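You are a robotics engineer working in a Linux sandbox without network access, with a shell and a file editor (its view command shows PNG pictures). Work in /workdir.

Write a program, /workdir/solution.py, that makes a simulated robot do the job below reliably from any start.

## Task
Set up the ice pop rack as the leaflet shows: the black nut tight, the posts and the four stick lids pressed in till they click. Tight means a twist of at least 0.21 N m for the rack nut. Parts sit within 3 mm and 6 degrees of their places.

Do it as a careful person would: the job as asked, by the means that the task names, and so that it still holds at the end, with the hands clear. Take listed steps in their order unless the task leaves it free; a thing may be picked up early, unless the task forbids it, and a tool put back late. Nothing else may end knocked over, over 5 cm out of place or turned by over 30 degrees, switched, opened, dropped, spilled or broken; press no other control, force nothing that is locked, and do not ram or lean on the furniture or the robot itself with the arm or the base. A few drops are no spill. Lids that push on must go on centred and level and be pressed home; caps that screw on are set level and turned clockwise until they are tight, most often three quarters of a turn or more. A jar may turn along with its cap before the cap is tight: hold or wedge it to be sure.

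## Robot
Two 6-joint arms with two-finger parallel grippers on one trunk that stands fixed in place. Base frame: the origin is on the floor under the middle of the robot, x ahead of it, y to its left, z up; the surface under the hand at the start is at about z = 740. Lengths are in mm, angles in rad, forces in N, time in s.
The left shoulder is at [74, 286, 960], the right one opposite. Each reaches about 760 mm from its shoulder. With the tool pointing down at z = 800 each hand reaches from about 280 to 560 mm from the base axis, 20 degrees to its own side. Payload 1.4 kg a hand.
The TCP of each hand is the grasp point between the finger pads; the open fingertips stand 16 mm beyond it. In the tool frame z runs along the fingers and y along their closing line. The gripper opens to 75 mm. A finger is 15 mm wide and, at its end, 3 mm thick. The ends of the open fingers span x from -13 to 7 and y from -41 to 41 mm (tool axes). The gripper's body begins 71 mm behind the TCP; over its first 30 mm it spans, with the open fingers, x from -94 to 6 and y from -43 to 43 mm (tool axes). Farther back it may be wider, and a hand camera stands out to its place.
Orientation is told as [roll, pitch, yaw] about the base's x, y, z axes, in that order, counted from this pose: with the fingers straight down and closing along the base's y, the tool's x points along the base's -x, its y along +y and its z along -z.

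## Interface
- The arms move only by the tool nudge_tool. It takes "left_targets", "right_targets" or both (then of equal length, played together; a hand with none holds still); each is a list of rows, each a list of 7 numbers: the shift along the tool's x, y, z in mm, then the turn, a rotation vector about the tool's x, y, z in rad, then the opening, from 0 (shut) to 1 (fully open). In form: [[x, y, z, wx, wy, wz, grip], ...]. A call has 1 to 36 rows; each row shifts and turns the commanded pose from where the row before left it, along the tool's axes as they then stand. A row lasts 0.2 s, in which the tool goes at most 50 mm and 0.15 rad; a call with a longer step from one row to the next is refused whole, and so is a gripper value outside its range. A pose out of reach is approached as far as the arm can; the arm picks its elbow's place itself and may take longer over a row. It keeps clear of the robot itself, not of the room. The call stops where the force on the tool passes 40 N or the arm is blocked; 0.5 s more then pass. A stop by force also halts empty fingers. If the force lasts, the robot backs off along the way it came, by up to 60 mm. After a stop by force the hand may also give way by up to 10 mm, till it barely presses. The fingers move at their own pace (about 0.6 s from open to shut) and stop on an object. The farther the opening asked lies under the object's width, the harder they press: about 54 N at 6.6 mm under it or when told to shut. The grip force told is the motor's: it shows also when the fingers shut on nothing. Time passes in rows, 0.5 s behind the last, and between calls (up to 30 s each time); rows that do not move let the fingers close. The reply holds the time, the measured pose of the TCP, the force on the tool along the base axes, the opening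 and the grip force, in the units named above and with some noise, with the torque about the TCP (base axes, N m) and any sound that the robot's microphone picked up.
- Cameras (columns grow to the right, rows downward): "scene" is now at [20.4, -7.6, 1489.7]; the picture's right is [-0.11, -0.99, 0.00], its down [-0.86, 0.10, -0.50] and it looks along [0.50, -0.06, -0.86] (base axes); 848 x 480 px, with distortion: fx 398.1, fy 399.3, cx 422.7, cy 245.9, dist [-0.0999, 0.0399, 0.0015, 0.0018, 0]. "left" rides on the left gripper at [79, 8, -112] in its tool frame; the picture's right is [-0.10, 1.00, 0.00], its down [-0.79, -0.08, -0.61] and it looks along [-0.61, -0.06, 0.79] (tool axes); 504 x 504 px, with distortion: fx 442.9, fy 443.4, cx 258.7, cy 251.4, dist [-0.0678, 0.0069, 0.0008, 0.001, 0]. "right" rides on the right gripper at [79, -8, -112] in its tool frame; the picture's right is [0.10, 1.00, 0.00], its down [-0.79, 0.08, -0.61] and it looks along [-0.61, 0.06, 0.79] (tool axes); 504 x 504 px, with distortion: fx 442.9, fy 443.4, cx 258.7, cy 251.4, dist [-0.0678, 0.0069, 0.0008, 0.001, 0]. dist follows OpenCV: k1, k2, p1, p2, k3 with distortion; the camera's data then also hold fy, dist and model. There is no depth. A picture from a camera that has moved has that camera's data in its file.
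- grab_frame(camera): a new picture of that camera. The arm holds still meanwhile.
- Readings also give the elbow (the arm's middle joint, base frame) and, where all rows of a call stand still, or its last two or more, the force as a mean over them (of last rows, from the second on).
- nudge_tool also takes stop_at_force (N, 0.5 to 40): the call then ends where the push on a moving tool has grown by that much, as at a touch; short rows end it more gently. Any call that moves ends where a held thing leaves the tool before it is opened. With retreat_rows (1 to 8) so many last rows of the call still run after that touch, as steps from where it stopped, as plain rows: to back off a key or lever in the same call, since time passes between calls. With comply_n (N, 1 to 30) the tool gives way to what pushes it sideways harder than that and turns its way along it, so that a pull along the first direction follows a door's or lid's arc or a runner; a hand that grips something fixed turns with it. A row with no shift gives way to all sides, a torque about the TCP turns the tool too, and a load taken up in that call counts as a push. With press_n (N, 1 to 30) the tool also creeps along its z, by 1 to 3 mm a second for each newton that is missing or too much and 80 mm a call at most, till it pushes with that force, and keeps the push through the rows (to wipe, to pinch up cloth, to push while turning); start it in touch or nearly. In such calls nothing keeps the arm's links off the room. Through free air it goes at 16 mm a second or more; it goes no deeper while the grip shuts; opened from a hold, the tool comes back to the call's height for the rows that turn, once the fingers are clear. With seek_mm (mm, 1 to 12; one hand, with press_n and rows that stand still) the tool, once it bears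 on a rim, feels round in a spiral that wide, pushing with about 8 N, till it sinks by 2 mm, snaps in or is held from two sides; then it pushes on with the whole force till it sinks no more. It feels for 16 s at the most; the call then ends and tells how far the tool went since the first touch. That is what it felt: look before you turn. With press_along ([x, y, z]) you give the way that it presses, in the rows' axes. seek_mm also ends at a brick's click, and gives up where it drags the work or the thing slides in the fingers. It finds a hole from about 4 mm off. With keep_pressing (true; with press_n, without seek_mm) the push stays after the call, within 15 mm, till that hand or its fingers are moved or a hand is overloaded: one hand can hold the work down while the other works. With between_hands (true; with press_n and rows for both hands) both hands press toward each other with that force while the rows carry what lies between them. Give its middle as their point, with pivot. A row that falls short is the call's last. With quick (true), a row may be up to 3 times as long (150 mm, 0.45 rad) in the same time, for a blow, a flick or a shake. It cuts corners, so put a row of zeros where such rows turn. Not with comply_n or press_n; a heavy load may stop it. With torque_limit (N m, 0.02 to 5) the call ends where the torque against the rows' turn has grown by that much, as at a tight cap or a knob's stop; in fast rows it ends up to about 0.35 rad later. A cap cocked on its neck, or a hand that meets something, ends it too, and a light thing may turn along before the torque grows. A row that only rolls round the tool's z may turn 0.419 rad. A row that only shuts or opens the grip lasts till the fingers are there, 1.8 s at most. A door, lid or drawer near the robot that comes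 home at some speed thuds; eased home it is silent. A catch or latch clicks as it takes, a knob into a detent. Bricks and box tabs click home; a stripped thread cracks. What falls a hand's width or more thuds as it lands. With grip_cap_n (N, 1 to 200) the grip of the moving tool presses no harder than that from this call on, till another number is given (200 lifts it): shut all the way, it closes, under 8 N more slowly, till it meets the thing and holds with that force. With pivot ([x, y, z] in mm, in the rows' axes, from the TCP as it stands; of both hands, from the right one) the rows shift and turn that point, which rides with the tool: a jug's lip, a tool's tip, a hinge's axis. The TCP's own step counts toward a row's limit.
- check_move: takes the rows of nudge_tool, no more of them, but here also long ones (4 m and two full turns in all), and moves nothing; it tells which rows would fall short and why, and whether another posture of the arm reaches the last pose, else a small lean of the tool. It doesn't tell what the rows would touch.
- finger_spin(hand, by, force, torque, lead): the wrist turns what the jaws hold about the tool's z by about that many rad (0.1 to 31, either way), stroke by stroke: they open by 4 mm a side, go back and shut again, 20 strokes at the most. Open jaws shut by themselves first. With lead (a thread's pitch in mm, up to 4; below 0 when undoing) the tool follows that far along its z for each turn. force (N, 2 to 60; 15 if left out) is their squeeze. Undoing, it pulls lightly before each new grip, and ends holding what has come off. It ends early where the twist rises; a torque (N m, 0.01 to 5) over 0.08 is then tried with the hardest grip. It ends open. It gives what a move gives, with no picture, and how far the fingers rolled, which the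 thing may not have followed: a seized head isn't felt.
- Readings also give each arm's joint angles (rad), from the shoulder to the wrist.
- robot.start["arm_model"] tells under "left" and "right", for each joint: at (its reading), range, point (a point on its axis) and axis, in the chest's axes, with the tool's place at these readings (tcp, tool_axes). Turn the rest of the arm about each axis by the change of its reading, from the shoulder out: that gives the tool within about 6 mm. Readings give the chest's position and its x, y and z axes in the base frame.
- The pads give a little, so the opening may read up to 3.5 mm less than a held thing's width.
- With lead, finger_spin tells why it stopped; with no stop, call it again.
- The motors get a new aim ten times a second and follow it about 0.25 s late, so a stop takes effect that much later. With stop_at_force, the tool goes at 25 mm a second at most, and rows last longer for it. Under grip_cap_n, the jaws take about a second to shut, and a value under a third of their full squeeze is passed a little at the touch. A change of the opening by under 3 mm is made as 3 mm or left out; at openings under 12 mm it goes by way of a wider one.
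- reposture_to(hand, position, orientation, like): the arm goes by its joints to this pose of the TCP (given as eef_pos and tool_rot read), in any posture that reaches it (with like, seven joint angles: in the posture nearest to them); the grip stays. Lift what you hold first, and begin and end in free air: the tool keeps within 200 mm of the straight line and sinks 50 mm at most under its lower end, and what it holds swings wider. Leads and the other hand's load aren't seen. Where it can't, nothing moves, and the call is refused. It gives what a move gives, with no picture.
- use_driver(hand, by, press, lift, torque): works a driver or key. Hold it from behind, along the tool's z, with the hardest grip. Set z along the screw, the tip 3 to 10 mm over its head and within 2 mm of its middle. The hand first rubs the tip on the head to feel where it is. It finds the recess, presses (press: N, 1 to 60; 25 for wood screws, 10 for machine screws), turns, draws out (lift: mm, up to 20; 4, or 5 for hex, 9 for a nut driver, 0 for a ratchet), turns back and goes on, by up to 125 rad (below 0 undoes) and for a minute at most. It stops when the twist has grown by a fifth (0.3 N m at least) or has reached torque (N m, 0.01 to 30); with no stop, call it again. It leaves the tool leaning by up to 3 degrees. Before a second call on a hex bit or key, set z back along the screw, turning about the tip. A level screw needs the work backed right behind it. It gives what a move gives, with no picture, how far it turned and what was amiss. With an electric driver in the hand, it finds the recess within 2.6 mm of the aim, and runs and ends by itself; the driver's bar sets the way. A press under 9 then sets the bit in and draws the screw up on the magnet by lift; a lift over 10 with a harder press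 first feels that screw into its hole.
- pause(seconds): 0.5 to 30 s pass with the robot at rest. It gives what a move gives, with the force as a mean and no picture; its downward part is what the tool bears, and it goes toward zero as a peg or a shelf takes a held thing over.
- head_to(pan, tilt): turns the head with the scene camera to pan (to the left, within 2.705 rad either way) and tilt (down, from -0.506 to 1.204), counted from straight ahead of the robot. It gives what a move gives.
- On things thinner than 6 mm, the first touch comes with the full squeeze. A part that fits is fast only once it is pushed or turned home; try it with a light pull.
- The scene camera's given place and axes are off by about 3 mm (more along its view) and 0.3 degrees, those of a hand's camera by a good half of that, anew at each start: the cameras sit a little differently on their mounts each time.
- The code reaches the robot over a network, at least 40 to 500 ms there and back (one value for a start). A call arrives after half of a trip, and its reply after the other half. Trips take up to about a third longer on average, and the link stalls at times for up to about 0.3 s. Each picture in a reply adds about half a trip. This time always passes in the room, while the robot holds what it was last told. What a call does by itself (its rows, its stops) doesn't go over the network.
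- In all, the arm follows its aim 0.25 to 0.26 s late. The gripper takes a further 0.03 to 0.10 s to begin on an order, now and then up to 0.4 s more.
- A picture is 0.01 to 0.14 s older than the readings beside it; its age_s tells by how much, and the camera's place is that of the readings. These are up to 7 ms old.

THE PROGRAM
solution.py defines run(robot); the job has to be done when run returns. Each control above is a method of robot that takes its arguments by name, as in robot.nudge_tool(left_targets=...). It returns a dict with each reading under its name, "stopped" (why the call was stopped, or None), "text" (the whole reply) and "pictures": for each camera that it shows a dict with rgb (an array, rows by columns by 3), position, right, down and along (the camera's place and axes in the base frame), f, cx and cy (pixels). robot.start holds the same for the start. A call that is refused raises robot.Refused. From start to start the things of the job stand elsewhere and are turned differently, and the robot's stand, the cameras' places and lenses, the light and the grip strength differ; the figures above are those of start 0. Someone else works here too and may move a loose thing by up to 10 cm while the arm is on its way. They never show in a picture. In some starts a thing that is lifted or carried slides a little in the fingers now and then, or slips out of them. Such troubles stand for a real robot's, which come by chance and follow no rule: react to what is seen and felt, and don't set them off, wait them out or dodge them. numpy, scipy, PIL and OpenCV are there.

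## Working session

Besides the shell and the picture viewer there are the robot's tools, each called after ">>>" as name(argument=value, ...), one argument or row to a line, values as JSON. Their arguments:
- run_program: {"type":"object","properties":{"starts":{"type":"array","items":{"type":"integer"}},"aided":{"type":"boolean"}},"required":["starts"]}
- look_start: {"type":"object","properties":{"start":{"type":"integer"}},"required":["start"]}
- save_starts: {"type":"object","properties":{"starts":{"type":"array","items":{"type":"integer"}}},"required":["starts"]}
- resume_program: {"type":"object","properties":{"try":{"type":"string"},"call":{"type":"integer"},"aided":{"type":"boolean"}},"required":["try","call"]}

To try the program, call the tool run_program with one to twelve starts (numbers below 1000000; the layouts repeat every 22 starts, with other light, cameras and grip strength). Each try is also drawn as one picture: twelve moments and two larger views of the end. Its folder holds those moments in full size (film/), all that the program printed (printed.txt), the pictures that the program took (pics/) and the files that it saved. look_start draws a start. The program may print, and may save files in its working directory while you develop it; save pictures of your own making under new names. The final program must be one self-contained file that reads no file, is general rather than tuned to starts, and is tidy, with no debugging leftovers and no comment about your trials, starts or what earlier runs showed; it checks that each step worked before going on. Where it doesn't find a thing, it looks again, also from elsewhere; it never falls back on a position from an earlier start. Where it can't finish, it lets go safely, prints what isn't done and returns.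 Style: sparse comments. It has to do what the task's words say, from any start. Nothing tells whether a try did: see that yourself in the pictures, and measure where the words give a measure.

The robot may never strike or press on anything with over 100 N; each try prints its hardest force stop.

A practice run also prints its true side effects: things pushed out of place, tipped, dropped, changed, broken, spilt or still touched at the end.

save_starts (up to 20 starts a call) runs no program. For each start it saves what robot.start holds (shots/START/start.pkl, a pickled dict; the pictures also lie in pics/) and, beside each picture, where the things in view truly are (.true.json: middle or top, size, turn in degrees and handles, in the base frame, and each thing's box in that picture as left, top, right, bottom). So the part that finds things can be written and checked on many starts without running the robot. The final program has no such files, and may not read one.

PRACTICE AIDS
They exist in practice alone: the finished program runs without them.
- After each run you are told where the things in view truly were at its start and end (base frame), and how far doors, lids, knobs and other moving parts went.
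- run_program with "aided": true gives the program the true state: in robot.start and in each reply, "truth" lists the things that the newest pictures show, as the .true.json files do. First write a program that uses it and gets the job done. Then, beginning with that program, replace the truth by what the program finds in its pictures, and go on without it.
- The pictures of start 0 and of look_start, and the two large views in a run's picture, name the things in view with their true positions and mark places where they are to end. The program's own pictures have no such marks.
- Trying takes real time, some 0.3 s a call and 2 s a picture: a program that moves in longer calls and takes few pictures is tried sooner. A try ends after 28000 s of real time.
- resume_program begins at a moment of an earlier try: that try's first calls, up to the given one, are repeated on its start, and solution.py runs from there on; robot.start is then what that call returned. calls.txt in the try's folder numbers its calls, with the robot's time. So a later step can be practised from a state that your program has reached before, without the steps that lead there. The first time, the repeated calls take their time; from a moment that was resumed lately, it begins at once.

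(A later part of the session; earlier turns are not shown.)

```bash
cd /workdir; wc -l src/*; cat src/h_job.py
```

```text
   174 src/a_geometry.py
   256 src/b_shapes.py
   242 src/c_arm.py
   116 src/d_space.py
   324 src/e_view.py
   542 src/f_world.py
   261 src/g_plan.py
   492 src/h_job.py
  2407 total
# ---------------------------------------------------------------- the job

BOARDS = ("base", "mold board", "lid board", "plate")
WHOLE_TABLE = np.transpose(lattice(np.arange(200.0, 760, 40), np.arange(-660.0, 640, 40), [TABLE + 10]))
TOUCH, HARDEST = 10, 35
NUT_LEAD, NUT_TWIST, NUT_STEP = 1.25, 0.42, 0.035


def vantages(arm, space, rng):
    """Random free postures in which the camera looks down, and the camera's poses."""
    q = rng.uniform([-0.9, -0.5, 0.6, -0.6, 0.5, -1.9], [1.1, 1.1, 2.5, 1.45, 2.64, 1.9], (5000, 6))
    eyes = arm.frames(q)[:, 6] @ arm.eye()
    keep = (eyes[:, Z, :3] @ [0, -0.15, 1] < -0.65) & (eyes[:, Z, 3] > 900)
    keep[keep] = space.gap(arm.balls(q[keep], hand_balls(OPEN)), 25) > 25
    return q[keep], eyes[keep]


def sight(arm, eyes, points, space):
    """How well each camera pose shows each point, from 0 to 1."""
    local = apply(inv(eyes), points)
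    seen = lookup(clear_pixels(arm, OPEN, 22), project(arm.lens, local))
    e, p = np.nonzero(seen)
    seen[e, p] = space.in_sight(points[p], eyes[e, :3, 3])
    distance = norm(local, axis=-1)
    steepness = (eyes[:, None, Z, 3] - points[:, Z]) / distance
    return seen * np.minimum(330 / distance, 1) * np.clip(2.5 * steepness - 1, 0, 1)


def pecks(kind):
    """Small offsets at which a part feels for an opening."""
    k = np.arange(10)
    radius, turn = 1.2 * np.sqrt(k), rad(0.45 if kind == "plate" else 1.5) * ((k + 1) // 2) * (-1) ** k
    return shift(radius * np.cos(2.4 * k), radius * np.sin(2.4 * k)) @ spin(Z, turn * (not is_round(kind)))


class Job:
    def __init__(self, robot):
        self.world = World(robot)
        self.taboo, self.searches = [], {}

    # ------------------------------------------------------------ moving

    def drive(self, arm, q):
        if not arm.held:
            arm.opening = OPEN
        space, rng = self.world.space(), self.world.rng
        route = arm.held and space.route(arm, q, arm.hand(0.13), rng) or space.route(arm, q, arm.hand(), rng)
        if route is None:
            raise Setback(f"the {arm.name} arm finds no free way")
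        arm.travel(route)

    def park(self, but=None):
        for arm in self.world.arms:
            if arm is not but and norm(arm.q - PARKED) > 0.3:
                self.drive(arm, PARKED)

    def go(self, arm, q):
        self.park(arm)
        self.drive(arm, q)

    def withdraw(self, arm):
        """Backs the hand out along its fingers, lifts what it holds, or takes it off the robot's own body."""
        tool = arm.tool()
        if arm.cornered:
            arm.slide(shift(x=15) @ tool, 5, stop_at_force=TOUCH)
            return
        goals = (shift(z=np.arange(90.0, 0, -10)) @ tool if arm.held else tool @ shift(z=np.arange(-APPROACH, 0, 10)))
        for goal in goals[slack(arm.rough_joints(goals)) > 0.04][:1]:
            arm.slide(goal, 15)

    # ------------------------------------------------------------ finding

    def scan(self, points, count):
        """Takes the pictures that show the points best."""
        world = self.world
        points = points[np.hypot(points[:, X] - 60, np.abs(points[:, Y]) - 300) < 690]
        free = world.space(least=TABLE + 115)
        scene = world.space() if world.things else Space(robot_heights())
        pools = [vantages(arm, free, world.rng) for arm in world.arms]
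        shown = [sight(arm, eyes, points, scene) for arm, (_, eyes) in zip(world.arms, pools)]
        middle = (np.abs(points[:, X] - 440) < 130) & (np.abs(points[:, Y] + 50) < 230)
        need, chosen, views = np.ones(len(points)), ([], []), []
        for k in range(count):
            gains = [s @ need for s in shown]
            if k < 2 and not world.things:
                gains = [s @ (need * middle) * (k == a) for a, s in enumerate(shown)]
            a = np.argmax([gain.max() for gain in gains])
            chosen[a].append(pools[a][0][gains[a].argmax()])
            need *= 1 - np.minimum(1.2 * shown[a][gains[a].argmax()], 0.85)
        for arm, postures in zip(world.arms, chosen):
            while postures:
                self.go(arm, postures.pop(0))
                views.append(world.look(arm))
                postures.sort(key=lambda q: norm(q - arm.q))
        return views

    def survey(self):
        """Looks all over the table and finds the loose parts afresh."""
        world, views = self.world, []
        for count in (12, 8, 8):
            views += self.scan(WHOLE_TABLE, count)
            world.find("base", views)
            if world.things:
                break
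        else:
            raise Setback("the base was not found")
        for kind in BOARDS[1:]:
            world.find(kind, views)
        world.digest(views, [thing for thing in world.things if thing.kind in BOARDS])
        world.things = [thing for thing in world.things if thing.kind not in TINTS]
        for kind in TINTS:
            world.find(kind, views)
        world.map_scenery(views)

    def search(self, kind, rounds):
        """Looks for missing things of a kind, first near where one was lost and then all over the table."""
        world = self.world
        while world.short_of(kind) and self.searches.get(kind, 0) < rounds:
            done = self.searches[kind] = self.searches.get(kind, 0) + 1
            points, count = WHOLE_TABLE, 10
            if kind in world.lost and done < 3:
                points, count = points[norm((points - world.lost[kind])[:, :2], axis=1) < 140 * done], 2 * done
            world.find(kind, self.scan(points, count))
        if not world.short_of(kind):
            self.searches[kind] = 0

    # ------------------------------------------------------------ handling

    def inspect(self, arm):
        """Looks at the part in the hand and at what lies around."""
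        if not arm.holding():
            raise Setback(f"the {arm.held.kind} has slipped")
        self.world.look(arm)

    def pick(self, plan):
        world, arm, thing, planned = self.world, plan.arm, plan.thing, plan.tool()
        self.taboo.append((arm, planned))
        self.go(arm, arm.joints(planned @ shift(z=-APPROACH)))
        world.confirm(world.look(arm), thing)
        distance, angle = apart(planned, plan.tool())
        if thing not in world.things:
            raise Setback(f"the {thing.kind} is not where it was")
        if distance > 8 or angle > rad(10):
            self.taboo.pop()
            raise Setback(f"the {thing.kind} lies otherwise than expected")
        tool, space, width = plan.tool(), world.space([thing]), plan.width + 12 * (plan.skew > 0)
        gaps = [space.gap(arm.balls(arm.rough_joints(tool), hand_balls(width + play)), 0) for play in (7, 18)]
        if gaps[0] < -2:
            raise Setback(f"something stands too close to the {thing.kind}")
        opening = max(width + (14 if gaps[1] > min(gaps[0] - 1, 2) else 7), 12)
        arm.grip(opening)
        arm.reach(tool @ shift(z=-APPROACH), 10, 3.5)
        arm.reach(tool @ shift(z=-20), 10, 1.8)
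        if arm.slide(tool, 5, stop_at_force=TOUCH) and apart(arm.tool(), tool)[0] > 3:
            arm.settle()
            arm.slide(tool, 2, stop_at_force=TOUCH)
        if apart(arm.tool(), tool)[0] > 4:
            raise Setback(f"the fingers do not get round the {thing.kind}")
        arm.grip(0)
        if arm.shut() or not -5 < arm.width - plan.width < 3:
            arm.grip(opening)
            world.lose(thing)
            raise Setback(f"the fingers missed the {thing.kind}")
        self.taboo.pop()
        lift = HOVER if plan.berths[0].holds(thing) else plan.lift()
        world.attach(arm, thing, plan.grasp)
        arm.slide(shift(z=lift) @ arm.tool(), 12)
        self.inspect(arm)

    def put(self, plan, berth, final):
        """Takes the held part to a berth; True if that has seated it."""
        arm, thing = plan.arm, plan.thing
        self.taboo.append((arm, berth.pose @ inv(thing.pose)))
        if not berth.holds(thing):
            if plan.berths[0].holds(thing):
                self.withdraw(arm)
            heights = berth.hover + np.arange(40.0 * (thing.kind == "plate"), -1, -10)
            goals = shift(z=heights) @ berth.pose @ inv(thing.pose)
            self.go(arm, arm.joints(goals[np.argmax(np.minimum(slack(arm.rough_joints(goals)), 0.08))]))
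        arm.heard = ""
        self.lower(arm, berth)
        if final and thing.kind in CLICKING:
            self.press(arm)
        self.taboo.pop()
        arm.relax()
        arm.grip(max(plan.width + 8, 12))
        sunk = SEATS[thing.kind].drop * (berth.host is self.world.rack) * (thing.kind != "nut")
        self.world.detach(arm, shift(z=-sunk) @ berth.pose, berth.host)
        self.withdraw(arm)
        return final or berth.host is self.world.rack and arm.clicked()

    def lower(self, arm, berth):
        """Feeds the held part into a berth, opening by opening."""
        thing = arm.held
        on_stud = thing.kind == "nut" and berth.host is not None

        def over(height):
            return shift(z=height) @ berth.pose @ peck @ inv(thing.pose)

        def height():
            return thing.middle()[Z] - apply(berth.pose, thing.shape.middle)[Z]

        for gate in berth.gates:
            peck, last = np.eye(4), gate == berth.gates[-1]
            if height() > gate + HOVER + 15:
                arm.slide(over(gate + HOVER), 5, stop_at_force=TOUCH)
            for _ in range(3 * (height() > gate + 5)):
                self.inspect(arm)
                hover = over(max(height(), gate + HOVER))
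                distance, angle = apart(arm.tool(), hover)
                if distance < 6 and angle < rad(3):
                    break
                if angle > rad(12):
                    raise Setback(f"the {thing.kind} has turned in the hand")
                arm.reach(hover, 12, 2)
            level = gate + 3
            for k, peck in enumerate(pecks(thing.kind)[:None if berth.host else 1]):
                if k in (1, 5):
                    self.inspect(arm)
                if not arm.reaches(over(level)):
                    continue
                arm.near(over(level), 8, 1.2)
                arm.slide(over(max(gate - 7, -2)), 4, stop_at_force=TOUCH)
                if last and gate > 5 and 1 < height() < gate - 2.5:
                    arm.slide(over(-1), 5, stop_at_force=TOUCH)
                if not arm.holding():
                    raise Setback(f"the {thing.kind} has slipped")
                through, level = height() < (berth.stall if last else gate - 2.5), max(gate, height()) + 3
                if arm.clicked() or through and not on_stud:
                    break
                arm.relax()
                if through and max(height(), 0) / 2 + arm.wiggle() < 8:
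                    break
            else:
                raise Setback(f"the {thing.kind} does not go in")
            if berth.host:
                self.world.loosen(berth.host, BUMPED)

    def press(self, arm):
        """Pushes straight down, harder and harder, until it clicks."""
        start = arm.tool()
        for _ in range(12):
            if arm.clicked() or arm.force[Z] > HARDEST - 3 or apart(start, arm.tool())[0] > 14:
                break
            more = np.r_[0.5 * arm.force[:2], -min(7, HARDEST - arm.force[Z])]
            aim = solve(arm.side, arm.command) + arm.yielding(arm.q, more)
            if not arm.play(paced(straight(arm.command, chain(arm.side, aim)[6]), 6)):
                break
        arm.relax()
        if not arm.clicked():
            raise Setback(f"the {arm.held.kind} does not click")

    def set_down(self, arm):
        """Lays whatever the hand holds on a free place of the table, and the plate on its rest if it can."""
        thing, space = arm.held, self.world.space()
        turns, pitches = lattice(np.arange(12) * np.pi / 6, rad(np.arange(-80, 41, 10)))
        tools = spin(Z, turns) @ spin(Y, pitches) @ DOWN
        middles, balls = apply(tools @ thing.pose, thing.shape.middle), carry(tools, arm.hand())
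        rises = 2 - (balls[..., Z] - balls[..., 3]).min(-1)
        tools = shift(-middles[:, X], -middles[:, Y], rises) @ tools
        spots = free_spots(self.world, space, min(thing.shape.radius + 10, 65))
        spots = spots[np.argsort(norm(spots - thing.middle(), axis=1) + 150 * self.world.brink(spots))[:40]]
        tools = (shift(*spots.T)[:, None] @ tools).reshape(-1, 4, 4)
        tools = tools[space.gap(carry(tools @ thing.pose, thing.shape.balls), 12) > 0]
        if thing.kind == "plate":
            rest = self.world.all("plate rest")[0]
            tools = np.r_[rest.pose @ shift(z=REST + 1) @ symmetries("plate") @ inv(thing.pose), tools]
        middles = apply(tools @ thing.pose, thing.shape.middle)
        costs = rate(arm, space, tools, arm.width, 40, reserve=0) + middles[:, Z] / 5 + self.world.brink(middles)
        costs[:2] -= 10 * (thing.kind == "plate")
        if np.isfinite(costs.min(initial=np.inf)):
            self.go(arm, arm.joints(shift(z=40) @ tools[costs.argmin()]))
        way_down = np.clip(space.gap(arm.balls(arm.q, arm.hand()), 0), 0, 200)
        arm.slide(shift(z=-way_down) @ arm.tool(), 5, stop_at_force=TOUCH)
        self.let_go(arm)

    def let_go(self, arm):
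        self.world.lose(arm.held)
        arm.grip(arm.width + 14)

    def recover(self):
        """Brings the hands back into free air, empty."""
        for arm in self.world.arms:
            if arm.held and arm.shut():
                self.let_go(arm)
            if arm.held:
                self.withdraw(arm)
                self.set_down(arm)
            if arm.cornered or self.world.space().gap(arm.balls(arm.q, hand_balls(OPEN)), 3) < 25:
                self.withdraw(arm)

    def hop(self, plan):
        """Moves a part to its next berth; True if that has seated it."""
        self.pick(plan)
        for last in (False, False, True):
            berth, final = plan.berth_for()
            try:
                return self.put(plan, berth, final)
            except Setback:
                if last or not plan.arm.holding():
                    raise
                self.withdraw(plan.arm)
                self.inspect(plan.arm)

    # ------------------------------------------------------------ the nut

    def longest_stroke(self, nut):
        """The arm that can turn the nut farthest in one go, and its tool's poses over the nut."""
        space, turns, strokes = self.world.space([nut]), -np.arange(0, 4 * np.pi, NUT_STEP), []
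        for arm in self.world.arms:
            for pitch in rad([0, -15, -25, -35, -45, -55]):
                poses = pinch(turns, 15, pitch, 7)
                free = rate(arm, space, self.world.rack.pose @ shift(z=96) @ poses, 29, 0, 17) < 0.9
                spans = np.flatnonzero(np.diff(np.r_[0, free, 0])).reshape(-1, 2)
                strokes += [(min(NUT_STEP * (b - a), 3) + 1.5 * pitch, arm, poses[a:b]) for a, b in spans]
        if not strokes:
            raise Setback("the nut is out of reach")
        return max(strokes, key=lambda stroke: stroke[0])[1:]

    def screw(self, nut):
        """Turns the nut down the stud stroke by stroke in a light grip, and makes it tight."""
        world, (arm, poses), seat = self.world, self.longest_stroke(nut), SEATS["nut"].z

        def tools(lower=0.0):
            return world.rack.pose @ shift(z=height - lower) @ poses

        def go_back():
            """Lets go and returns to the start of the stroke; tells how far it had come."""
            k = apart(arm.tool(), tools())[1].argmin()
            arm.grip(46)
            arm.follow(tools()[max(k - 2, 0)::-4])
            arm.reach(tools()[0], 12, 2)
            return k * NUT_STEP

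        height, tight = nut.pose[Z, 3] - world.rack.pose[Z, 3], False
        self.go(arm, arm.joints(tools()[0] @ shift(z=-APPROACH)))
        world.confirm(world.look(arm), nut)
        if nut not in world.things or not seat_berth(world.rack, "nut", 0).holds(nut):
            raise Setback("the nut is not on the stud")
        arm.grip(46)
        arm.reach(tools()[0], 12, 2)
        for _ in range(int(60 / (NUT_STEP * len(poses))) + 6):
            arm.grip(0, 8)
            if not 24 < arm.width < 33:
                arm.grip(46)
                raise Setback("the fingers missed the nut")
            free = arm.follow(tools(1.5)[3::4], torque_limit=0.15)
            height = max(height - NUT_LEAD * go_back() / (2 * np.pi), seat)
            if height == seat or not free:
                tight = self.tighten(arm, tools(1.5))
                if tight:
                    break
                go_back()
        arm.grip(46)
        self.withdraw(arm)
        world.reset(nut, world.rack.pose @ shift(z=height), ROUGHLY, world.rack)
        if not tight:
            raise Setback("the nut does not get tight")
        return arm

    def tighten(self, arm, tools):
        """Turns the nut in short steps in a firm grip, and reads the twist after each; True once it is tight."""
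        arm.grip(0)
        twists = [0.0]
        for k in range(3, len(tools), 3):
            if not arm.follow(tools[[k - 1, k]]):
                break
            twists.append(arm.torque[Z])
            if min(twists[-2:]) > NUT_TWIST or len(twists) > 6 and np.mean(twists[-4:]) < 0.09:
                break
        return min(twists[-2:]) > NUT_TWIST

    # ------------------------------------------------------------ the leaflet's steps

    def plan(self, thing, x, aside=False):
        rack, kind = self.world.rack, thing.kind
        seats = self.world.open_seats(kind) if kind in CLICKING else []
        spare = [seat_berth(rack, kind, at, 2 if at == x else 3) for at in seats]
        spare = [berth for berth in spare if not self.world.in_the_way(thing.shape, berth.pose, thing)]
        return Plan(self.world, thing, self.taboo).solve(seat_berth(rack, kind, x), spare, aside)

    def put_aside(self, things):
        """Moves the first of the parts that can be moved to a free place; True if there was one."""
        for thing in things:
            plan = self.plan(thing, SEATS[thing.kind].xs[0], True)
            if np.isfinite(plan.cost):
                self.hop(plan)
                return True
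        return False

    def cramped(self):
        """The parts that can be fetched well now, but not once the rack is full."""
        near = [thing for thing in self.world.things if thing.kind in TINTS and thing.kind != "post"
                and norm(thing.middle() - self.world.rack.middle()) < 330]
        return [thing for thing in near if Plan(self.world, thing, [], True).picks.min()
                > max(6, Plan(self.world, thing, []).picks.min() + 3)]

    def make_room(self):
        world = self.world
        for _ in range(6):
            if not self.put_aside(world.in_the_way(SHAPES["base"], world.rack.pose, None) or self.cramped()):
                break

    def choose(self, kind):
        """The next part and seat: a part that is in a seat already, else the best part for the worst seat."""
        things, seats = self.world.all(kind), self.world.open_seats(kind)
        for x in seats:
            for thing in things:
                if seat_berth(self.world.rack, kind, x).holds(thing):
                    return thing, x
        if len(things) == len(seats) == 1:
            return things[0], seats[0]
        best = {x: min((self.plan(thing, x).cost, k) for k, thing in enumerate(things)) for x in seats}
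        x = max(seats, key=best.get)
        return things[best[x][1]], x

    def fetch(self, thing, x):
        """Takes a part to its seat, by as many hops as it needs."""
        world, goal = self.world, seat_berth(self.world.rack, thing.kind, x)
        for _ in range(8):
            if thing not in world.things:
                break
            blockers = world.in_the_way(thing.shape, goal.pose, thing)
            if thing.kind == "plate":
                blockers += world.in_the_way(thing.shape, thing.pose, thing)
            if self.put_aside(blockers):
                continue
            plan = self.plan(thing, x)
            if np.isfinite(plan.cost):
                if self.hop(plan):
                    return plan.arm
            elif not self.put_aside(world.neighbours(thing)):
                break
        raise Setback(f"the {thing.kind} cannot be brought to its place")

    def install(self, kind):
        world = self.world
        for other in (*BOARDS[1:], *TINTS):
            self.search(other, 5 if other == kind else 2)
        if not world.all(kind):
            raise Setback(f"a {kind} was not found")
        thing, x = self.choose(kind)
        if kind in CLICKING:
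            self.fetch(thing, x)
            x = min(world.open_seats(kind), key=lambda at: apart(world.seat(kind, at), thing.pose)[0])
        elif kind == "nut":
            if not seat_berth(world.rack, kind, x).holds(thing):
                self.fetch(thing, x)
            self.check(self.screw(thing), thing, x)
        elif not world.sits(thing, x):
            self.check(self.fetch(thing, x), thing, x)
        world.join(thing, x)

    def check(self, arm, thing, x):
        """Makes sure by sight that a part sits in its seat."""
        world = self.world
        if not (thing in world.look(arm).used and world.sits(thing, x)) and thing in world.things:
            self.scan(apply(thing.pose, thing.shape.balls[:, :3]), 2)
        if thing not in world.things or not world.sits(thing, x):
            raise Setback(f"the {thing.kind} does not sit right")

    def persist(self, step, *args):
        """Tries a step again after each setback or degenerate fit, and now and then looks at everything afresh."""
        for attempt in range(1, 13):
            try:
                self.recover()
                if attempt % 4 == 0 and step == self.install:
                    self.survey()
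                return step(*args)
            except (Setback, ValueError) as setback:
                reason = setback
        raise Setback(reason)

    def work(self):
        self.persist(self.survey)
        self.persist(self.make_room)
        for kind, seat in SEATS.items():
            for _ in seat.xs:
                self.persist(self.install, kind)


def run(robot):
    job = Job(robot)
    try:
        job.work()
    except Setback as reason:
        undone = [kind for kind in SEATS for _ in job.world.open_seats(kind)]
        print(f"Not done: {', '.join(undone)} ({reason}).")
    try:
        job.persist(job.park)
    except Setback as reason:
        print(f"The arms are not parked ({reason}).")
```

```bash
cd /workdir; cat src/f_world.py
```

```text
# ---------------------------------------------------------------- the world

FIT_FLOOR = np.r_[0.3, 0.3, 0.3, rad([0.25, 0.25, 0.15])]
ON_TABLE = np.r_[60, 60, 0.3, rad([0.1, 0.1, 15])]
STANDING = np.r_[12, 12, 4, rad([0.3, 0.3, 15])]
LYING = np.r_[12, 12, 4, rad([7, 7, 12])]
ROUGHLY = np.r_[4, 4, 3, rad([2, 2, 2])]
SHIFTED = np.r_[1, 1, 1, rad([1.2, 1.2, 1.2])]
GRIPPED = np.r_[2, 1, 2, rad([2, 3, 2])]
SLID = np.r_[4, 1.5, 4, rad([2.5, 3.5, 2.5])]
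CREPT = np.r_[0.8, 0.4, 0.8, rad([0.6, 1.2, 0.6])]
BUMPED = np.r_[0.7, 0.7, 0, rad([0, 0, 0.3])]
SLIPPED = np.r_[6, 6, 6, rad([7, 7, 7])]
FALLEN = np.r_[5, 5, 9, rad([7, 7, 2])]
SHOVED = np.r_[45, 45, 0.3, rad([0.1, 0.1, 10])]
GOOD, FAIR, FAINT = 0.62, 0.5, 0.35


class Thing:
    """A thing with its pose: in the base frame, or in the tool's frame while an arm holds it."""

    def __init__(self, kind, pose, slot):
        self.kind, self.shape, self.tint = kind, SHAPES[kind], TINTS.get(kind, "solid")
        self.pose, self.slot, self.holder, self.floor = pose, slot, None, TABLE

    def place(self):
        return self.holder.tool() @ self.pose if self.holder else self.pose

    def middle(self):
        return apply(self.place(), self.shape.middle)

    def scatter(self, spread):
        """The covariance of a nudge with this spread; a held thing turns about the pads."""
        lever = np.eye(6)
        if self.holder:
            lever[:3, 3:] = np.cross(np.eye(3), apply(self.pose, self.shape.middle) - PAD).T
        return (lever * np.square(spread)) @ lever.T

    def grounded(self):
        """The pose, raised if it would sink into what it lies on."""
        return shift(z=max(self.floor - apply(self.pose, self.shape.corners)[:, Z].min(), 0)) @ self.pose


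class World:
    """The arms' errors and the things' poses, estimated together by one Kalman filter."""

    def __init__(self, robot):
        self.robot, self.rng = robot, np.random.default_rng(0)
        self.arms = [Arm(robot, name) for name in ("left", "right")]
        self.covariance = np.diag(np.tile(ERROR_SPREAD, 2) ** 2)
        self.things, self.seated, self.lost = [], [], {}
        self.scenery = blind_heights()

    def all(self, kind):
        return [thing for thing in self.things if thing.kind == kind]

    @property
    def rack(self):
        return self.all("base")[0]

    def seat(self, kind, x):
        return self.rack.pose @ shift(x, 0, SEATS[kind].z)

    def open_seats(self, kind):
        return [x for x in SEATS[kind].xs if (kind, x) not in self.seated]

    def short_of(self, kind):
        return len(self.all(kind)) < (len(self.open_seats(kind)) if kind in SEATS else 1)

    def holders(self, kind):
        """Where a part can stand off the rack: the host, the pose on it, and how deep it sits."""
        if kind == "plate":
            return [(rest, shift(z=REST), 5) for rest in self.all("plate rest")]
        if kind == "post":
            return [(board, shift(*at, 9.4), 10) for board in self.all("mold board") for at in HOLDERS]
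        return [(board, shift(*at, 64.8) @ spin(Z, turn), 51) for board in self.all("lid board")
                for at in TUBES for turn in headings(kind, np.eye(4), 12) if "lid" in kind]

    def standing(self, kind):
        """The hosts and poses of a part that stands in a holder or, when its turn has come, loose in a seat."""
        places = [(host, host.pose @ local) for host, local, _ in self.holders(kind)]
        if kind == next(filter(self.open_seats, SEATS)):
            places += [(self.rack, self.seat(kind, x) @ shift(z=SEATS[kind].drop / 2)) for x in self.open_seats(kind)]
        return places

    def sits(self, thing, x):
        miss = offset(thing.shape, self.seat(thing.kind, x), thing.pose)
        return norm(miss[:3]) < 3 and lean(thing.pose) < rad(5)

    def join(self, thing, x):
        """Makes a seated part a piece of the rack."""
        self.seated.append((thing.kind, x))
        self.forget(thing)
        self.rack.shape = rack_shape(self.seated)

    def add(self, kind, pose, spread, parent=None):
        taken = {thing.slot[0] for thing in self.things}
        first = min(set(range(2 * len(ERROR_MEAN), len(self.covariance) + 1, 6)) - taken)
        thing = Thing(kind, pose, first + np.arange(6))
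        self.covariance = np.pad(self.covariance, (0, max(first + 6 - len(self.covariance), 0)))
        self.things.append(thing)
        self.reset(thing, pose, spread, parent)
        return thing

    def forget(self, thing):
        self.things.remove(thing)
        if thing.holder:
            thing.holder.held = None

    def lose(self, thing):
        self.lost[thing.kind] = thing.middle()
        self.forget(thing)

    def attach(self, arm, thing, grasp):
        """Puts a part into the hand; the jaws have centred it and turned it into line."""
        thing.holder, arm.held, arm.grasp, arm.held_width = arm, thing, grasp, arm.width
        arm.taken = arm.squared(inv(arm.tool()) @ thing.grounded())
        self.reset(thing, arm.taken, GRIPPED)

    def detach(self, arm, pose, host):
        thing = arm.held
        thing.holder, arm.held, thing.shape, thing.floor = None, None, SHAPES[thing.kind], TABLE
        self.reset(thing, pose, ROUGHLY if host is self.rack else SLIPPED * 0.7, host)

    def reset(self, thing, pose, spread, parent=None):
        """Starts the estimate of a thing afresh, tied to a parent if it has one."""
        thing.pose = pose
        link = np.eye(len(self.covariance))
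        link[thing.slot] = 0
        if parent:
            link[thing.slot, parent.slot] = 1
            link[np.ix_(thing.slot[:3], parent.slot[3:])] = np.cross(np.eye(3), thing.middle() - parent.middle()).T
        self.covariance = link @ self.covariance @ link.T
        self.loosen(thing, spread)

    def loosen(self, thing, spread):
        self.covariance[np.ix_(thing.slot, thing.slot)] += thing.scatter(spread)

    def attend(self, view):
        """Moves the local part of the arm's error to the posture of a view."""
        arm = view.arm
        kept, slot = arm.nearness(view.q), arm.slot[LOCAL]
        arm.error[LOCAL] *= kept
        arm.anchor = view.q
        self.covariance[slot] *= kept
        self.covariance[:, slot] *= kept
        self.covariance[slot, slot] += (1 - kept**2) * ERROR_SPREAD[LOCAL] ** 2
        view.refresh()

    def link(self, view, thing):
        """How the filter's state nudges a thing against the camera."""
        rows, arm = np.zeros((6, len(self.covariance))), view.arm
        camera = arm.sensitivity(view.q, thing.middle())
        if thing.holder:
            rows[:, arm.slot[LENS]] = -camera[:, LENS]
            rows[:, thing.slot] = np.kron(np.eye(2), arm.tool()[:3, :3])
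        else:
            rows[:, arm.slot], rows[:, thing.slot] = -camera, np.eye(6)
        return rows

    def in_front(self, view, shape, pose, but=None):
        """The things that may hide some of a shape from the camera."""
        sight = apply(pose, shape.middle) - view.eye
        near = []
        for other in self.things:
            to_other = other.middle() - view.eye
            apart_by = np.arccos(np.clip(unit(sight) @ unit(to_other), -1, 1))
            if other is not but and apart_by < 1.1 * (shape.radius / norm(sight) + other.shape.radius / norm(to_other)):
                near.append((other.shape, other.place()))
        return near

    def fit(self, view, thing, spread=0.0, pose=None):
        """Fits a thing near its pose, or near another, within the filter's doubt and a further spread."""
        pose, rows = thing.place() if pose is None else pose, self.link(view, thing)
        own = rows[:, thing.slot]
        doubt = rows @ self.covariance @ rows.T + own @ thing.scatter(spread) @ own.T + np.diag(FIT_FLOOR**2)
        others = self.in_front(view, thing.shape, pose, thing)
        return view.locate(thing.shape, thing.tint, pose, doubt, others, self.rng)

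    def update(self, view, thing, fit):
        """Takes a fit into the filter; False if it is too far from what was expected."""
        seen = view.into @ fit.pose
        information = np.linalg.solve(np.eye(6) + fit.information * FIT_FLOOR**2, fit.information)
        total = np.zeros(len(self.covariance))
        for attempt in range(4):
            rows, miss = self.link(view, thing), offset(thing.shape, thing.place(), view.camera @ seen)
            weight = np.linalg.solve(np.eye(6) + information @ rows @ self.covariance @ rows.T, information)
            if attempt == 0 and miss @ weight @ miss > 40:
                return False
            gain = self.covariance @ rows.T @ weight
            step = gain @ (miss + rows @ total) - total
            total += step
            for arm in self.arms:
                arm.error += step[arm.slot]
            for other in self.things:
                other.pose = nudged(other.shape, other.pose, step[other.slot])
            view.refresh()
            if norm((rows @ step) / FIT_FLOOR) < 8:
                break
        self.covariance -= gain @ rows @ self.covariance
        self.covariance = (self.covariance + self.covariance.T) / 2
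        view.used[thing] = fit.score
        return True

    def digest(self, views, things):
        """Uses every clear sighting of the things in the views."""
        for view in views:
            self.attend(view)
            for thing in things:
                if thing not in view.used:
                    fit = self.fit(view, thing)
                    if fit.score > FAIR and fit.share > 0.3:
                        self.update(view, thing, fit)

    def find_flat(self, kind, views):
        """Finds the base, the plate or a board by its footprint."""
        maps = []
        for view in views:
            self.attend(view)
            maps.append(view.ground())
        if kind == "base":
            leads = [(*lead, view) for view, ground in zip(views, maps) for lead in footprints(kind, ground)]
        else:
            known = relief([thing for thing in self.things if thing.tint == "solid"])[::2, ::2] > TABLE
            ground = np.sum(maps, 0) / (np.abs(maps).sum(0) + np.float32(0.1)) * ~known
            leads = [(match, pose, view) for match, pose in footprints(kind, ground)
                     for view in self.facing(views, kind, pose)]
        best, least = (0.0,), GOOD if kind == "base" else FAIR
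        for _, pose, view in sorted(leads, key=lambda lead: -lead[0])[:5]:
            for turn in (0, np.pi)[:1 + (kind == "mold board")]:
                thing = self.add(kind, pose @ spin(Z, turn), ON_TABLE * [0.15, 0.15, 1, 1, 1, 0.2])
                self.attend(view)
                fit = self.fit(view, thing)
                self.forget(thing)
                if fit.score > least and fit.share > 0.45 and fit.score + 0.3 * fit.share > best[0]:
                    best = (fit.score + 0.3 * fit.share, thing.pose, view, view.into @ fit.pose, fit)
        if not best[0]:
            return None
        _, pose, view, seen, fit = best
        thing = self.add(kind, pose, ON_TABLE)
        self.attend(view)
        self.update(view, thing, fit._replace(pose=view.camera @ seen))
        self.digest(views, [thing])
        return thing

    def facing(self, views, kind, pose, count=2):
        shares = [view.outline(SHAPES[kind], pose, [], 80)[1] for view in views]
        return [views[k] for k in np.argsort(shares)[::-1][:count]]

    def covered(self, view, kind):
        """Where known things show in the colour of a kind."""
        mask = np.zeros_like(view.clear)
        for thing in self.things:
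            if thing.kind == kind:
                mask |= view.silhouette(thing.shape, thing.place())
        for x in set(SEATS[kind].xs) - set(self.open_seats(kind)):
            mask |= view.silhouette(SHAPES[kind], self.seat(kind, x))
        return grow(mask, 3)

    def outlines(self, view):
        """Where the edges of the known things show."""
        mask = np.zeros_like(view.clear)
        for thing in self.things:
            outline = view.outline(thing.shape, thing.place(), [], 2000)[0]
            u, v = np.int32(view.pixels(apply(thing.place(), outline.points))).T
            mask[v, u] = True
        return grow(mask, 4)

    def find_parts(self, kind, views, tumbled, floor):
        """Finds parts of a kind as patches of their colour that nothing known accounts for."""
        tint, tried = TINTS[kind], set()
        while True:
            blobs, known = [], {}
            for view in views:
                self.attend(view)
                known[view] = self.covered(view, kind)
                blobs += [blob for blob in view.blobs(kind, view.tints[tint] & ~known[view])
                          if self.on_table(blob.point) and (view, *blob.centre) not in tried]
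            for view, centre, _, _ in sorted(blobs, key=lambda blob: -blob.merit):
                tried.add((view, *centre))
                self.attend(view)
                guesses = view.guesses(kind, centre, view.tints[tint], view.clear & ~known[view], tumbled, floor)
                guesses += [pose for _, pose in self.standing(kind)
                            if lookup(view.silhouette(SHAPES[kind], pose), centre)]
                if self.identify(kind, view, guesses, views):
                    break
            else:
                return

    def identify(self, kind, view, guesses, views, least=GOOD):
        """Adds a part by the guess that fits the view well and the other views best; False if there is none."""
        def refined(view, pose, spread):
            others = self.in_front(view, shape, pose)
            return view.refine(shape, TINTS.get(kind, "solid"), pose, pose, np.diag(spread**2), others, 7)

        shape, space, best = SHAPES[kind], Space(relief(self.things)), (0.0, None)
        for guess in guesses:
            fit = refined(view, guess, settled(kind, guess)[1])
            new = all(norm(offset(shape, thing.pose, fit.pose)[:3]) > 10 for thing in self.all(kind))
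            if new and fit.score > FAIR and fit.share > 0.42 and self.framed(view, kind, fit.pose):
                rest = self.facing([other for other in views if other is not view], kind, fit.pose)
                fits = [fit] + [refined(other, fit.pose, ROUGHLY) for other in rest]
                score, rank = np.average([(f.score, f.rank) for f in fits], 0, [f.share**2 for f in fits])
                balls = carry(fit.pose, shape.balls)
                sunk = 2.5 * np.maximum(space.floor(balls) - balls[:, Z], 0).mean()
                unsupported = max(space.gap(balls, 2) - 2, TABLE - 2 - balls[:, Z].min(), sunk)
                bonus = 0.03 * (guess[Z, Z] > 0.9) - 0.012 * unsupported
                if score + bonus > least and rank + bonus > best[0]:
                    best = (rank + bonus, fit.pose)
        if best[0]:
            thing = self.add(kind, *settled(kind, best[1]))
            self.digest([view, *views], [thing])
            thing.floor = space.floor(apply(thing.pose, shape.corners)).min()
        return best[0] > 0

    def framed(self, view, kind, pose):
        """Whether a part is on the table; a colourless one also has to show against the table or known things."""
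        if not self.on_table(apply(pose, SHAPES[kind].middle)):
            return False
        own = view.silhouette(SHAPES[kind], pose)
        around, known = grow(own, 14) & ~grow(own, 4) & view.clear, ~view.tints["grey"]
        for thing in self.things:
            known |= view.silhouette(thing.shape, thing.place())
        return (around & ~grow(known, 2)).sum() <= {"post": 0.2, "nut": 0.5}.get(kind, 1) * around.sum()

    def look(self, arm):
        """Takes a picture and brings everything in it up to date."""
        view = View(arm, arm.picture())
        self.attend(view)
        doubtful = []
        for thing in sorted(self.things, key=lambda thing: -thing.shape.radius):
            if thing.holder is arm:
                self.track(view, thing)
            elif thing.kind != "plate rest" and not thing.holder:
                fit = self.fit(view, thing)
                if fit.share > 0.15 and not (fit.score > FAIR and self.update(view, thing, fit)):
                    doubtful.append((thing, fit))
        for thing, fit in doubtful:
            if fit.share > 0.3 and not self.regain(view, thing, fit) and self.missing(view, thing, fit):
                self.lose(thing)
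        return view

    def track(self, view, thing):
        """Follows a held part, which may have slid or turned in the jaws."""
        def merit(other):
            shown = min(other.share / max(fit.share, 0.25) + 0.2, 1)
            return other.rank * shown * min(other.area / max(fit.area, taken.area, 1) + 0.25, 1)

        arm = thing.holder
        thing.shape = held_shape(thing.kind, round(arm.width * 5) / 5)
        self.loosen(thing, CREPT)
        fit, taken = self.fit(view, thing), self.fit(view, thing, GRIPPED, arm.tool() @ arm.taken)
        starts = arm.tool() @ about(PAD, spin(Y, np.linspace(-0.4, 0.4, 5))) @ arm.squared(thing.pose)
        wide = max((self.fit(view, thing, SLID, pose) for pose in starts), key=merit)
        wide = max(wide, self.fit(view, thing, GRIPPED, wide.pose), key=merit)
        other, margin = max((taken, 0.015), (wide, 0.06), key=lambda item: merit(item[0]) - item[1])
        if merit(other) - margin > merit(fit) and other.score > FAIR and other.share > 0.25:
            self.reset(thing, inv(arm.tool()) @ other.pose, GRIPPED)
            fit = other
        if fit.share > 0.15 and fit.score > FAIR:
            self.update(view, thing, fit)
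        elif fit.share > 0.3 and self.missing(view, thing, fit):
            raise Setback(f"the {thing.kind} has turned in the hand")

    def confirm(self, view, thing):
        """Finds a part afresh if a close view does not bear it out; it stays if nothing fits better."""
        kind, known = thing.kind, thing in self.things
        if known and kind == "post" and lean(thing.pose) < 0.5:
            return
        if known and kind in ("post", "nut"):
            self.turn_round(view, thing)
        if kind in TINTS and view.used.get(thing, 0) < GOOD:
            likely = known and self.fit(view, thing).score > (FAIR if kind == "post" else FAINT)
            if known:
                self.lose(thing)
            count = len(self.things)
            self.find(kind, [view])
            if len(self.things) == count and likely:
                self.things.append(thing)
                self.reset(thing, thing.pose, ROUGHLY)

    def turn_round(self, view, thing):
        """Turns a post or the nut end for end if it fits better so; a hub that shows is easily overlooked."""
        reverse = thing.pose @ about(thing.shape.middle, spin(X, np.pi))
        spread, margin = SHIFTED, 0.03
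        if thing.kind == "nut":
            spread, margin = ROUGHLY, 0.16 * unit(thing.middle() - view.eye) @ thing.pose[:3, Z]
        old, new = (self.fit(view, thing, spread, pose) for pose in (thing.pose, reverse))
        if new.score > FAINT and new.rank > old.rank + margin:
            self.reset(thing, reverse, ROUGHLY)
            self.update(view, thing, new)

    def regain(self, view, thing, old):
        """Looks for a thing somewhat away from where it was."""
        for spread in (SLIPPED,) if thing.kind in TINTS else (SLIPPED, SHOVED):
            if lean(thing.pose) < 0.02:
                spread = np.minimum(spread, ON_TABLE)
            fit = self.fit(view, thing, spread)
            if fit.score > max(GOOD, old.score - 0.03) and fit.share > 0.3:
                self.loosen(thing, spread)
                return self.update(view, thing, fit)
        return False

    def missing(self, view, thing, fit):
        """Whether the picture shows that a thing is not where it was."""
        if thing.kind in ("post", "mold board", "lid board") and fit.share > 0.6 and fit.score < 0.2:
            return True
        if thing.kind not in SEATS:
            return False
        pose = thing.place()
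        points = apply(pose, thing.shape.balls[:, :3])
        for other, at in self.in_front(view, thing.shape, pose, thing):
            points = points[~other.hides(apply(inv(at), points), apply(inv(at), view.eye))]
        uv = view.pixels(points)
        uv = uv[lookup(grow(view.silhouette(thing.shape, pose), -2) & view.clear, uv)]
        return len(uv) > 8 and lookup(view.tints[thing.tint], uv).mean() < 0.45

    def find_standing_posts(self, views):
        """Finds the posts that stand in holders or sockets; from straight above they look like the rims."""
        for host, pose in self.standing("post"):
            if self.short_of("post") and all(apart(pose, post.pose)[0] > 20 for post in self.all("post")):
                post, scores, lengths = self.add("post", pose, SHIFTED * 0.6, host), [0.0], [15.0]
                for view in self.facing(views, "post", pose, 4):
                    self.attend(view)
                    fit = self.fit(view, post)
                    scores.append(fit.score)
                    axis = view.pixels(apply(pose, post.shape.middles))
                    lengths.append(norm(np.ptp(axis, axis=0)) * (fit.share > 0.5))
                if np.average(scores, weights=np.square(lengths)) < FAINT:
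                    self.forget(post)

    def find_loose_posts(self, views):
        """Finds lying posts by the streaks of light along them, and upright ones by their round shoulders."""
        body = np.transpose(lattice(np.arange(-32, 33), np.arange(-9, 10), [0]))
        circle, space = np.c_[ring(8.8), np.zeros(RING)], Space(relief(self.things))
        for guesses, height, points, tangents, count, least in (
                (View.lying, TABLE + 13, body, np.tile([1, 0, 0], (len(body), 1)), 45, 0.48),
                (View.on_end, TABLE + 82, circle, np.cross(circle, [0, 0, 1]), 1, 0.4)):
            leads = []
            for view in views if self.short_of("post") else []:
                self.attend(view)
                grain = view.grain_map(grow(view.tints["grey"], 2) & ~self.outlines(view), height)[0]
                found = traces(grain, points, tangents, 1, count)
                leads += [(match, shift(z=height) @ pose, view) for match, pose in found
                          if match > least and self.on_table(pose[:3, 3])]
            for _, pose, view in sorted(leads, key=lambda lead: -lead[0])[:6]:
                self.attend(view)
                if self.short_of("post") and not lookup(self.covered(view, "post"), view.pixels(pose[:3, 3])):
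                    floor = space.floor(pose[:3, 3])
                    self.identify("post", view, guesses(view, pose, floor), views, FAIR if floor > TABLE else GOOD)

    def find_fallen_plate(self, views):
        """Finds the plate by its edges, at whatever height it has come to rest."""
        shape, leads = SHAPES["plate"], []
        edges = shape.outline(np.array([0, 0, 1e4]), 2e-4)
        for height in TABLE + np.array([7, 19, 40, 65, 95]):
            maps = []
            for view in views:
                self.attend(view)
                maps.append(view.grain_map(view.clear, height))
            grain, seen = (np.sum(a, 0) for a in zip(*maps))
            found = traces(grain / (seen[..., None] + 0.3), edges.points, edges.tangents, 2)[:3]
            leads += [(match, shift(z=height - 5) @ pose) for match, pose in found if self.on_table(pose[:3, 3])]
        for _, pose in sorted(leads, key=lambda lead: -lead[0])[:6]:
            view = self.facing(views, "plate", pose)[0]
            self.attend(view)
            others = self.in_front(view, shape, pose)
            guesses = [view.locate(shape, "solid", pose, np.diag(FALLEN**2), others, self.rng).pose for _ in range(4)]
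            if self.identify("plate", view, guesses, views):
                return

    def find(self, kind, views):
        if kind == "post":
            self.find_standing_posts(views)
            self.find_loose_posts(views)
        elif kind in TINTS:
            for tumbled, floor in ((False, 3), (True, 5), (True, 95)):
                if self.short_of(kind):
                    self.find_parts(kind, views, tumbled, TABLE + floor)
        elif self.short_of(kind) and kind == "plate" and self.all("plate rest"):
            self.find_fallen_plate(views)
        elif self.short_of(kind):
            thing = self.find_flat(kind, views)
            if thing and kind == "plate":
                self.add("plate rest", thing.pose @ shift(z=-REST), np.zeros(6), thing)

    def map_scenery(self, views):
        """Takes what stands behind the rack, and was never seen as bare table, as a steep wall."""
        bare = grow(relief(self.things)[::2, ::2] > TABLE, 3)
        for view in views:
            self.attend(view)
            bare |= view.ground() < 0
        unknown = grow(grow(~bare, -6), 6) & (CELLS[::2, ::2, X] > self.rack.middle()[X] + 120)
        rows = np.arange(len(unknown))[:, None]
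        behind_foot = (rows - np.maximum.accumulate(rows * ~unknown)) * 2 * CELL
        heights = np.minimum(TABLE + 30 * unknown + 4 * behind_foot, 1020)
        self.scenery = np.maximum(robot_heights(), np.float32(np.kron(heights, np.ones((2, 2)))))

    def space(self, without=(), rack=None, least=0.0):
        """The obstacles, if need be with another shape for the rack or a least height all over the table."""
        heights = np.maximum(self.scenery.clip(least), relief([thing for thing in self.things if thing not in without]))
        return Space(stamp(heights, rack, self.rack.pose) if rack else heights)

    def in_the_way(self, shape, pose, but, margin=4.0):
        """The loose parts that touch a shape, or lie over it."""
        raised = inv(shift(z=np.arange(0.0, 90, 6)) @ pose)
        return [thing for thing in self.things if thing.kind in SEATS and thing is not but and not thing.holder
                and norm(thing.middle() - apply(pose, shape.middle)) < shape.radius + thing.shape.radius + 90
                and shape.clearance(carry(raised @ thing.pose, thing.shape.balls)).min() < margin]

    def neighbours(self, thing):
        """The loose parts near a part, nearest first."""
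        distances = {other: norm(other.middle() - thing.middle()) for other in self.things if other.kind in TINTS}
        return [other for other in sorted(distances, key=distances.get) if 0 < distances[other] < 130]

    def brink(self, points):
        """The cost of being so near the table's edge that a falling part might tumble over it."""
        away = points - self.rack.middle()
        return np.maximum(np.maximum(-away[..., X] - 40, np.abs(away[..., Y]) - 520), 0) / 60

    def on_table(self, point):
        rack = self.rack.middle()
        return -215 < point[X] - rack[X] < 330 and abs(point[Y] - rack[Y]) < 700


def relief(things):
    """The height map of the table with those of the things that no hand holds."""
    heights = np.full(GRID, TABLE, np.float32)
    for thing in things:
        if not thing.holder:
            heights = stamp(heights, thing.shape, thing.pose)
    return heights


def settled(kind, pose):
    """A pose and its spread; what nearly stands on end does so exactly."""
    if kind == "plate":
        return pose, SLIPPED / 2
    if abs(pose[Z, Z]) < np.cos(rad(14)):
        return pose, LYING
    upright = align(pose[:3, Z], [0, 0, np.sign(pose[Z, Z])])
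    return about(apply(pose, SHAPES[kind].middle), upright) @ pose, STANDING
```

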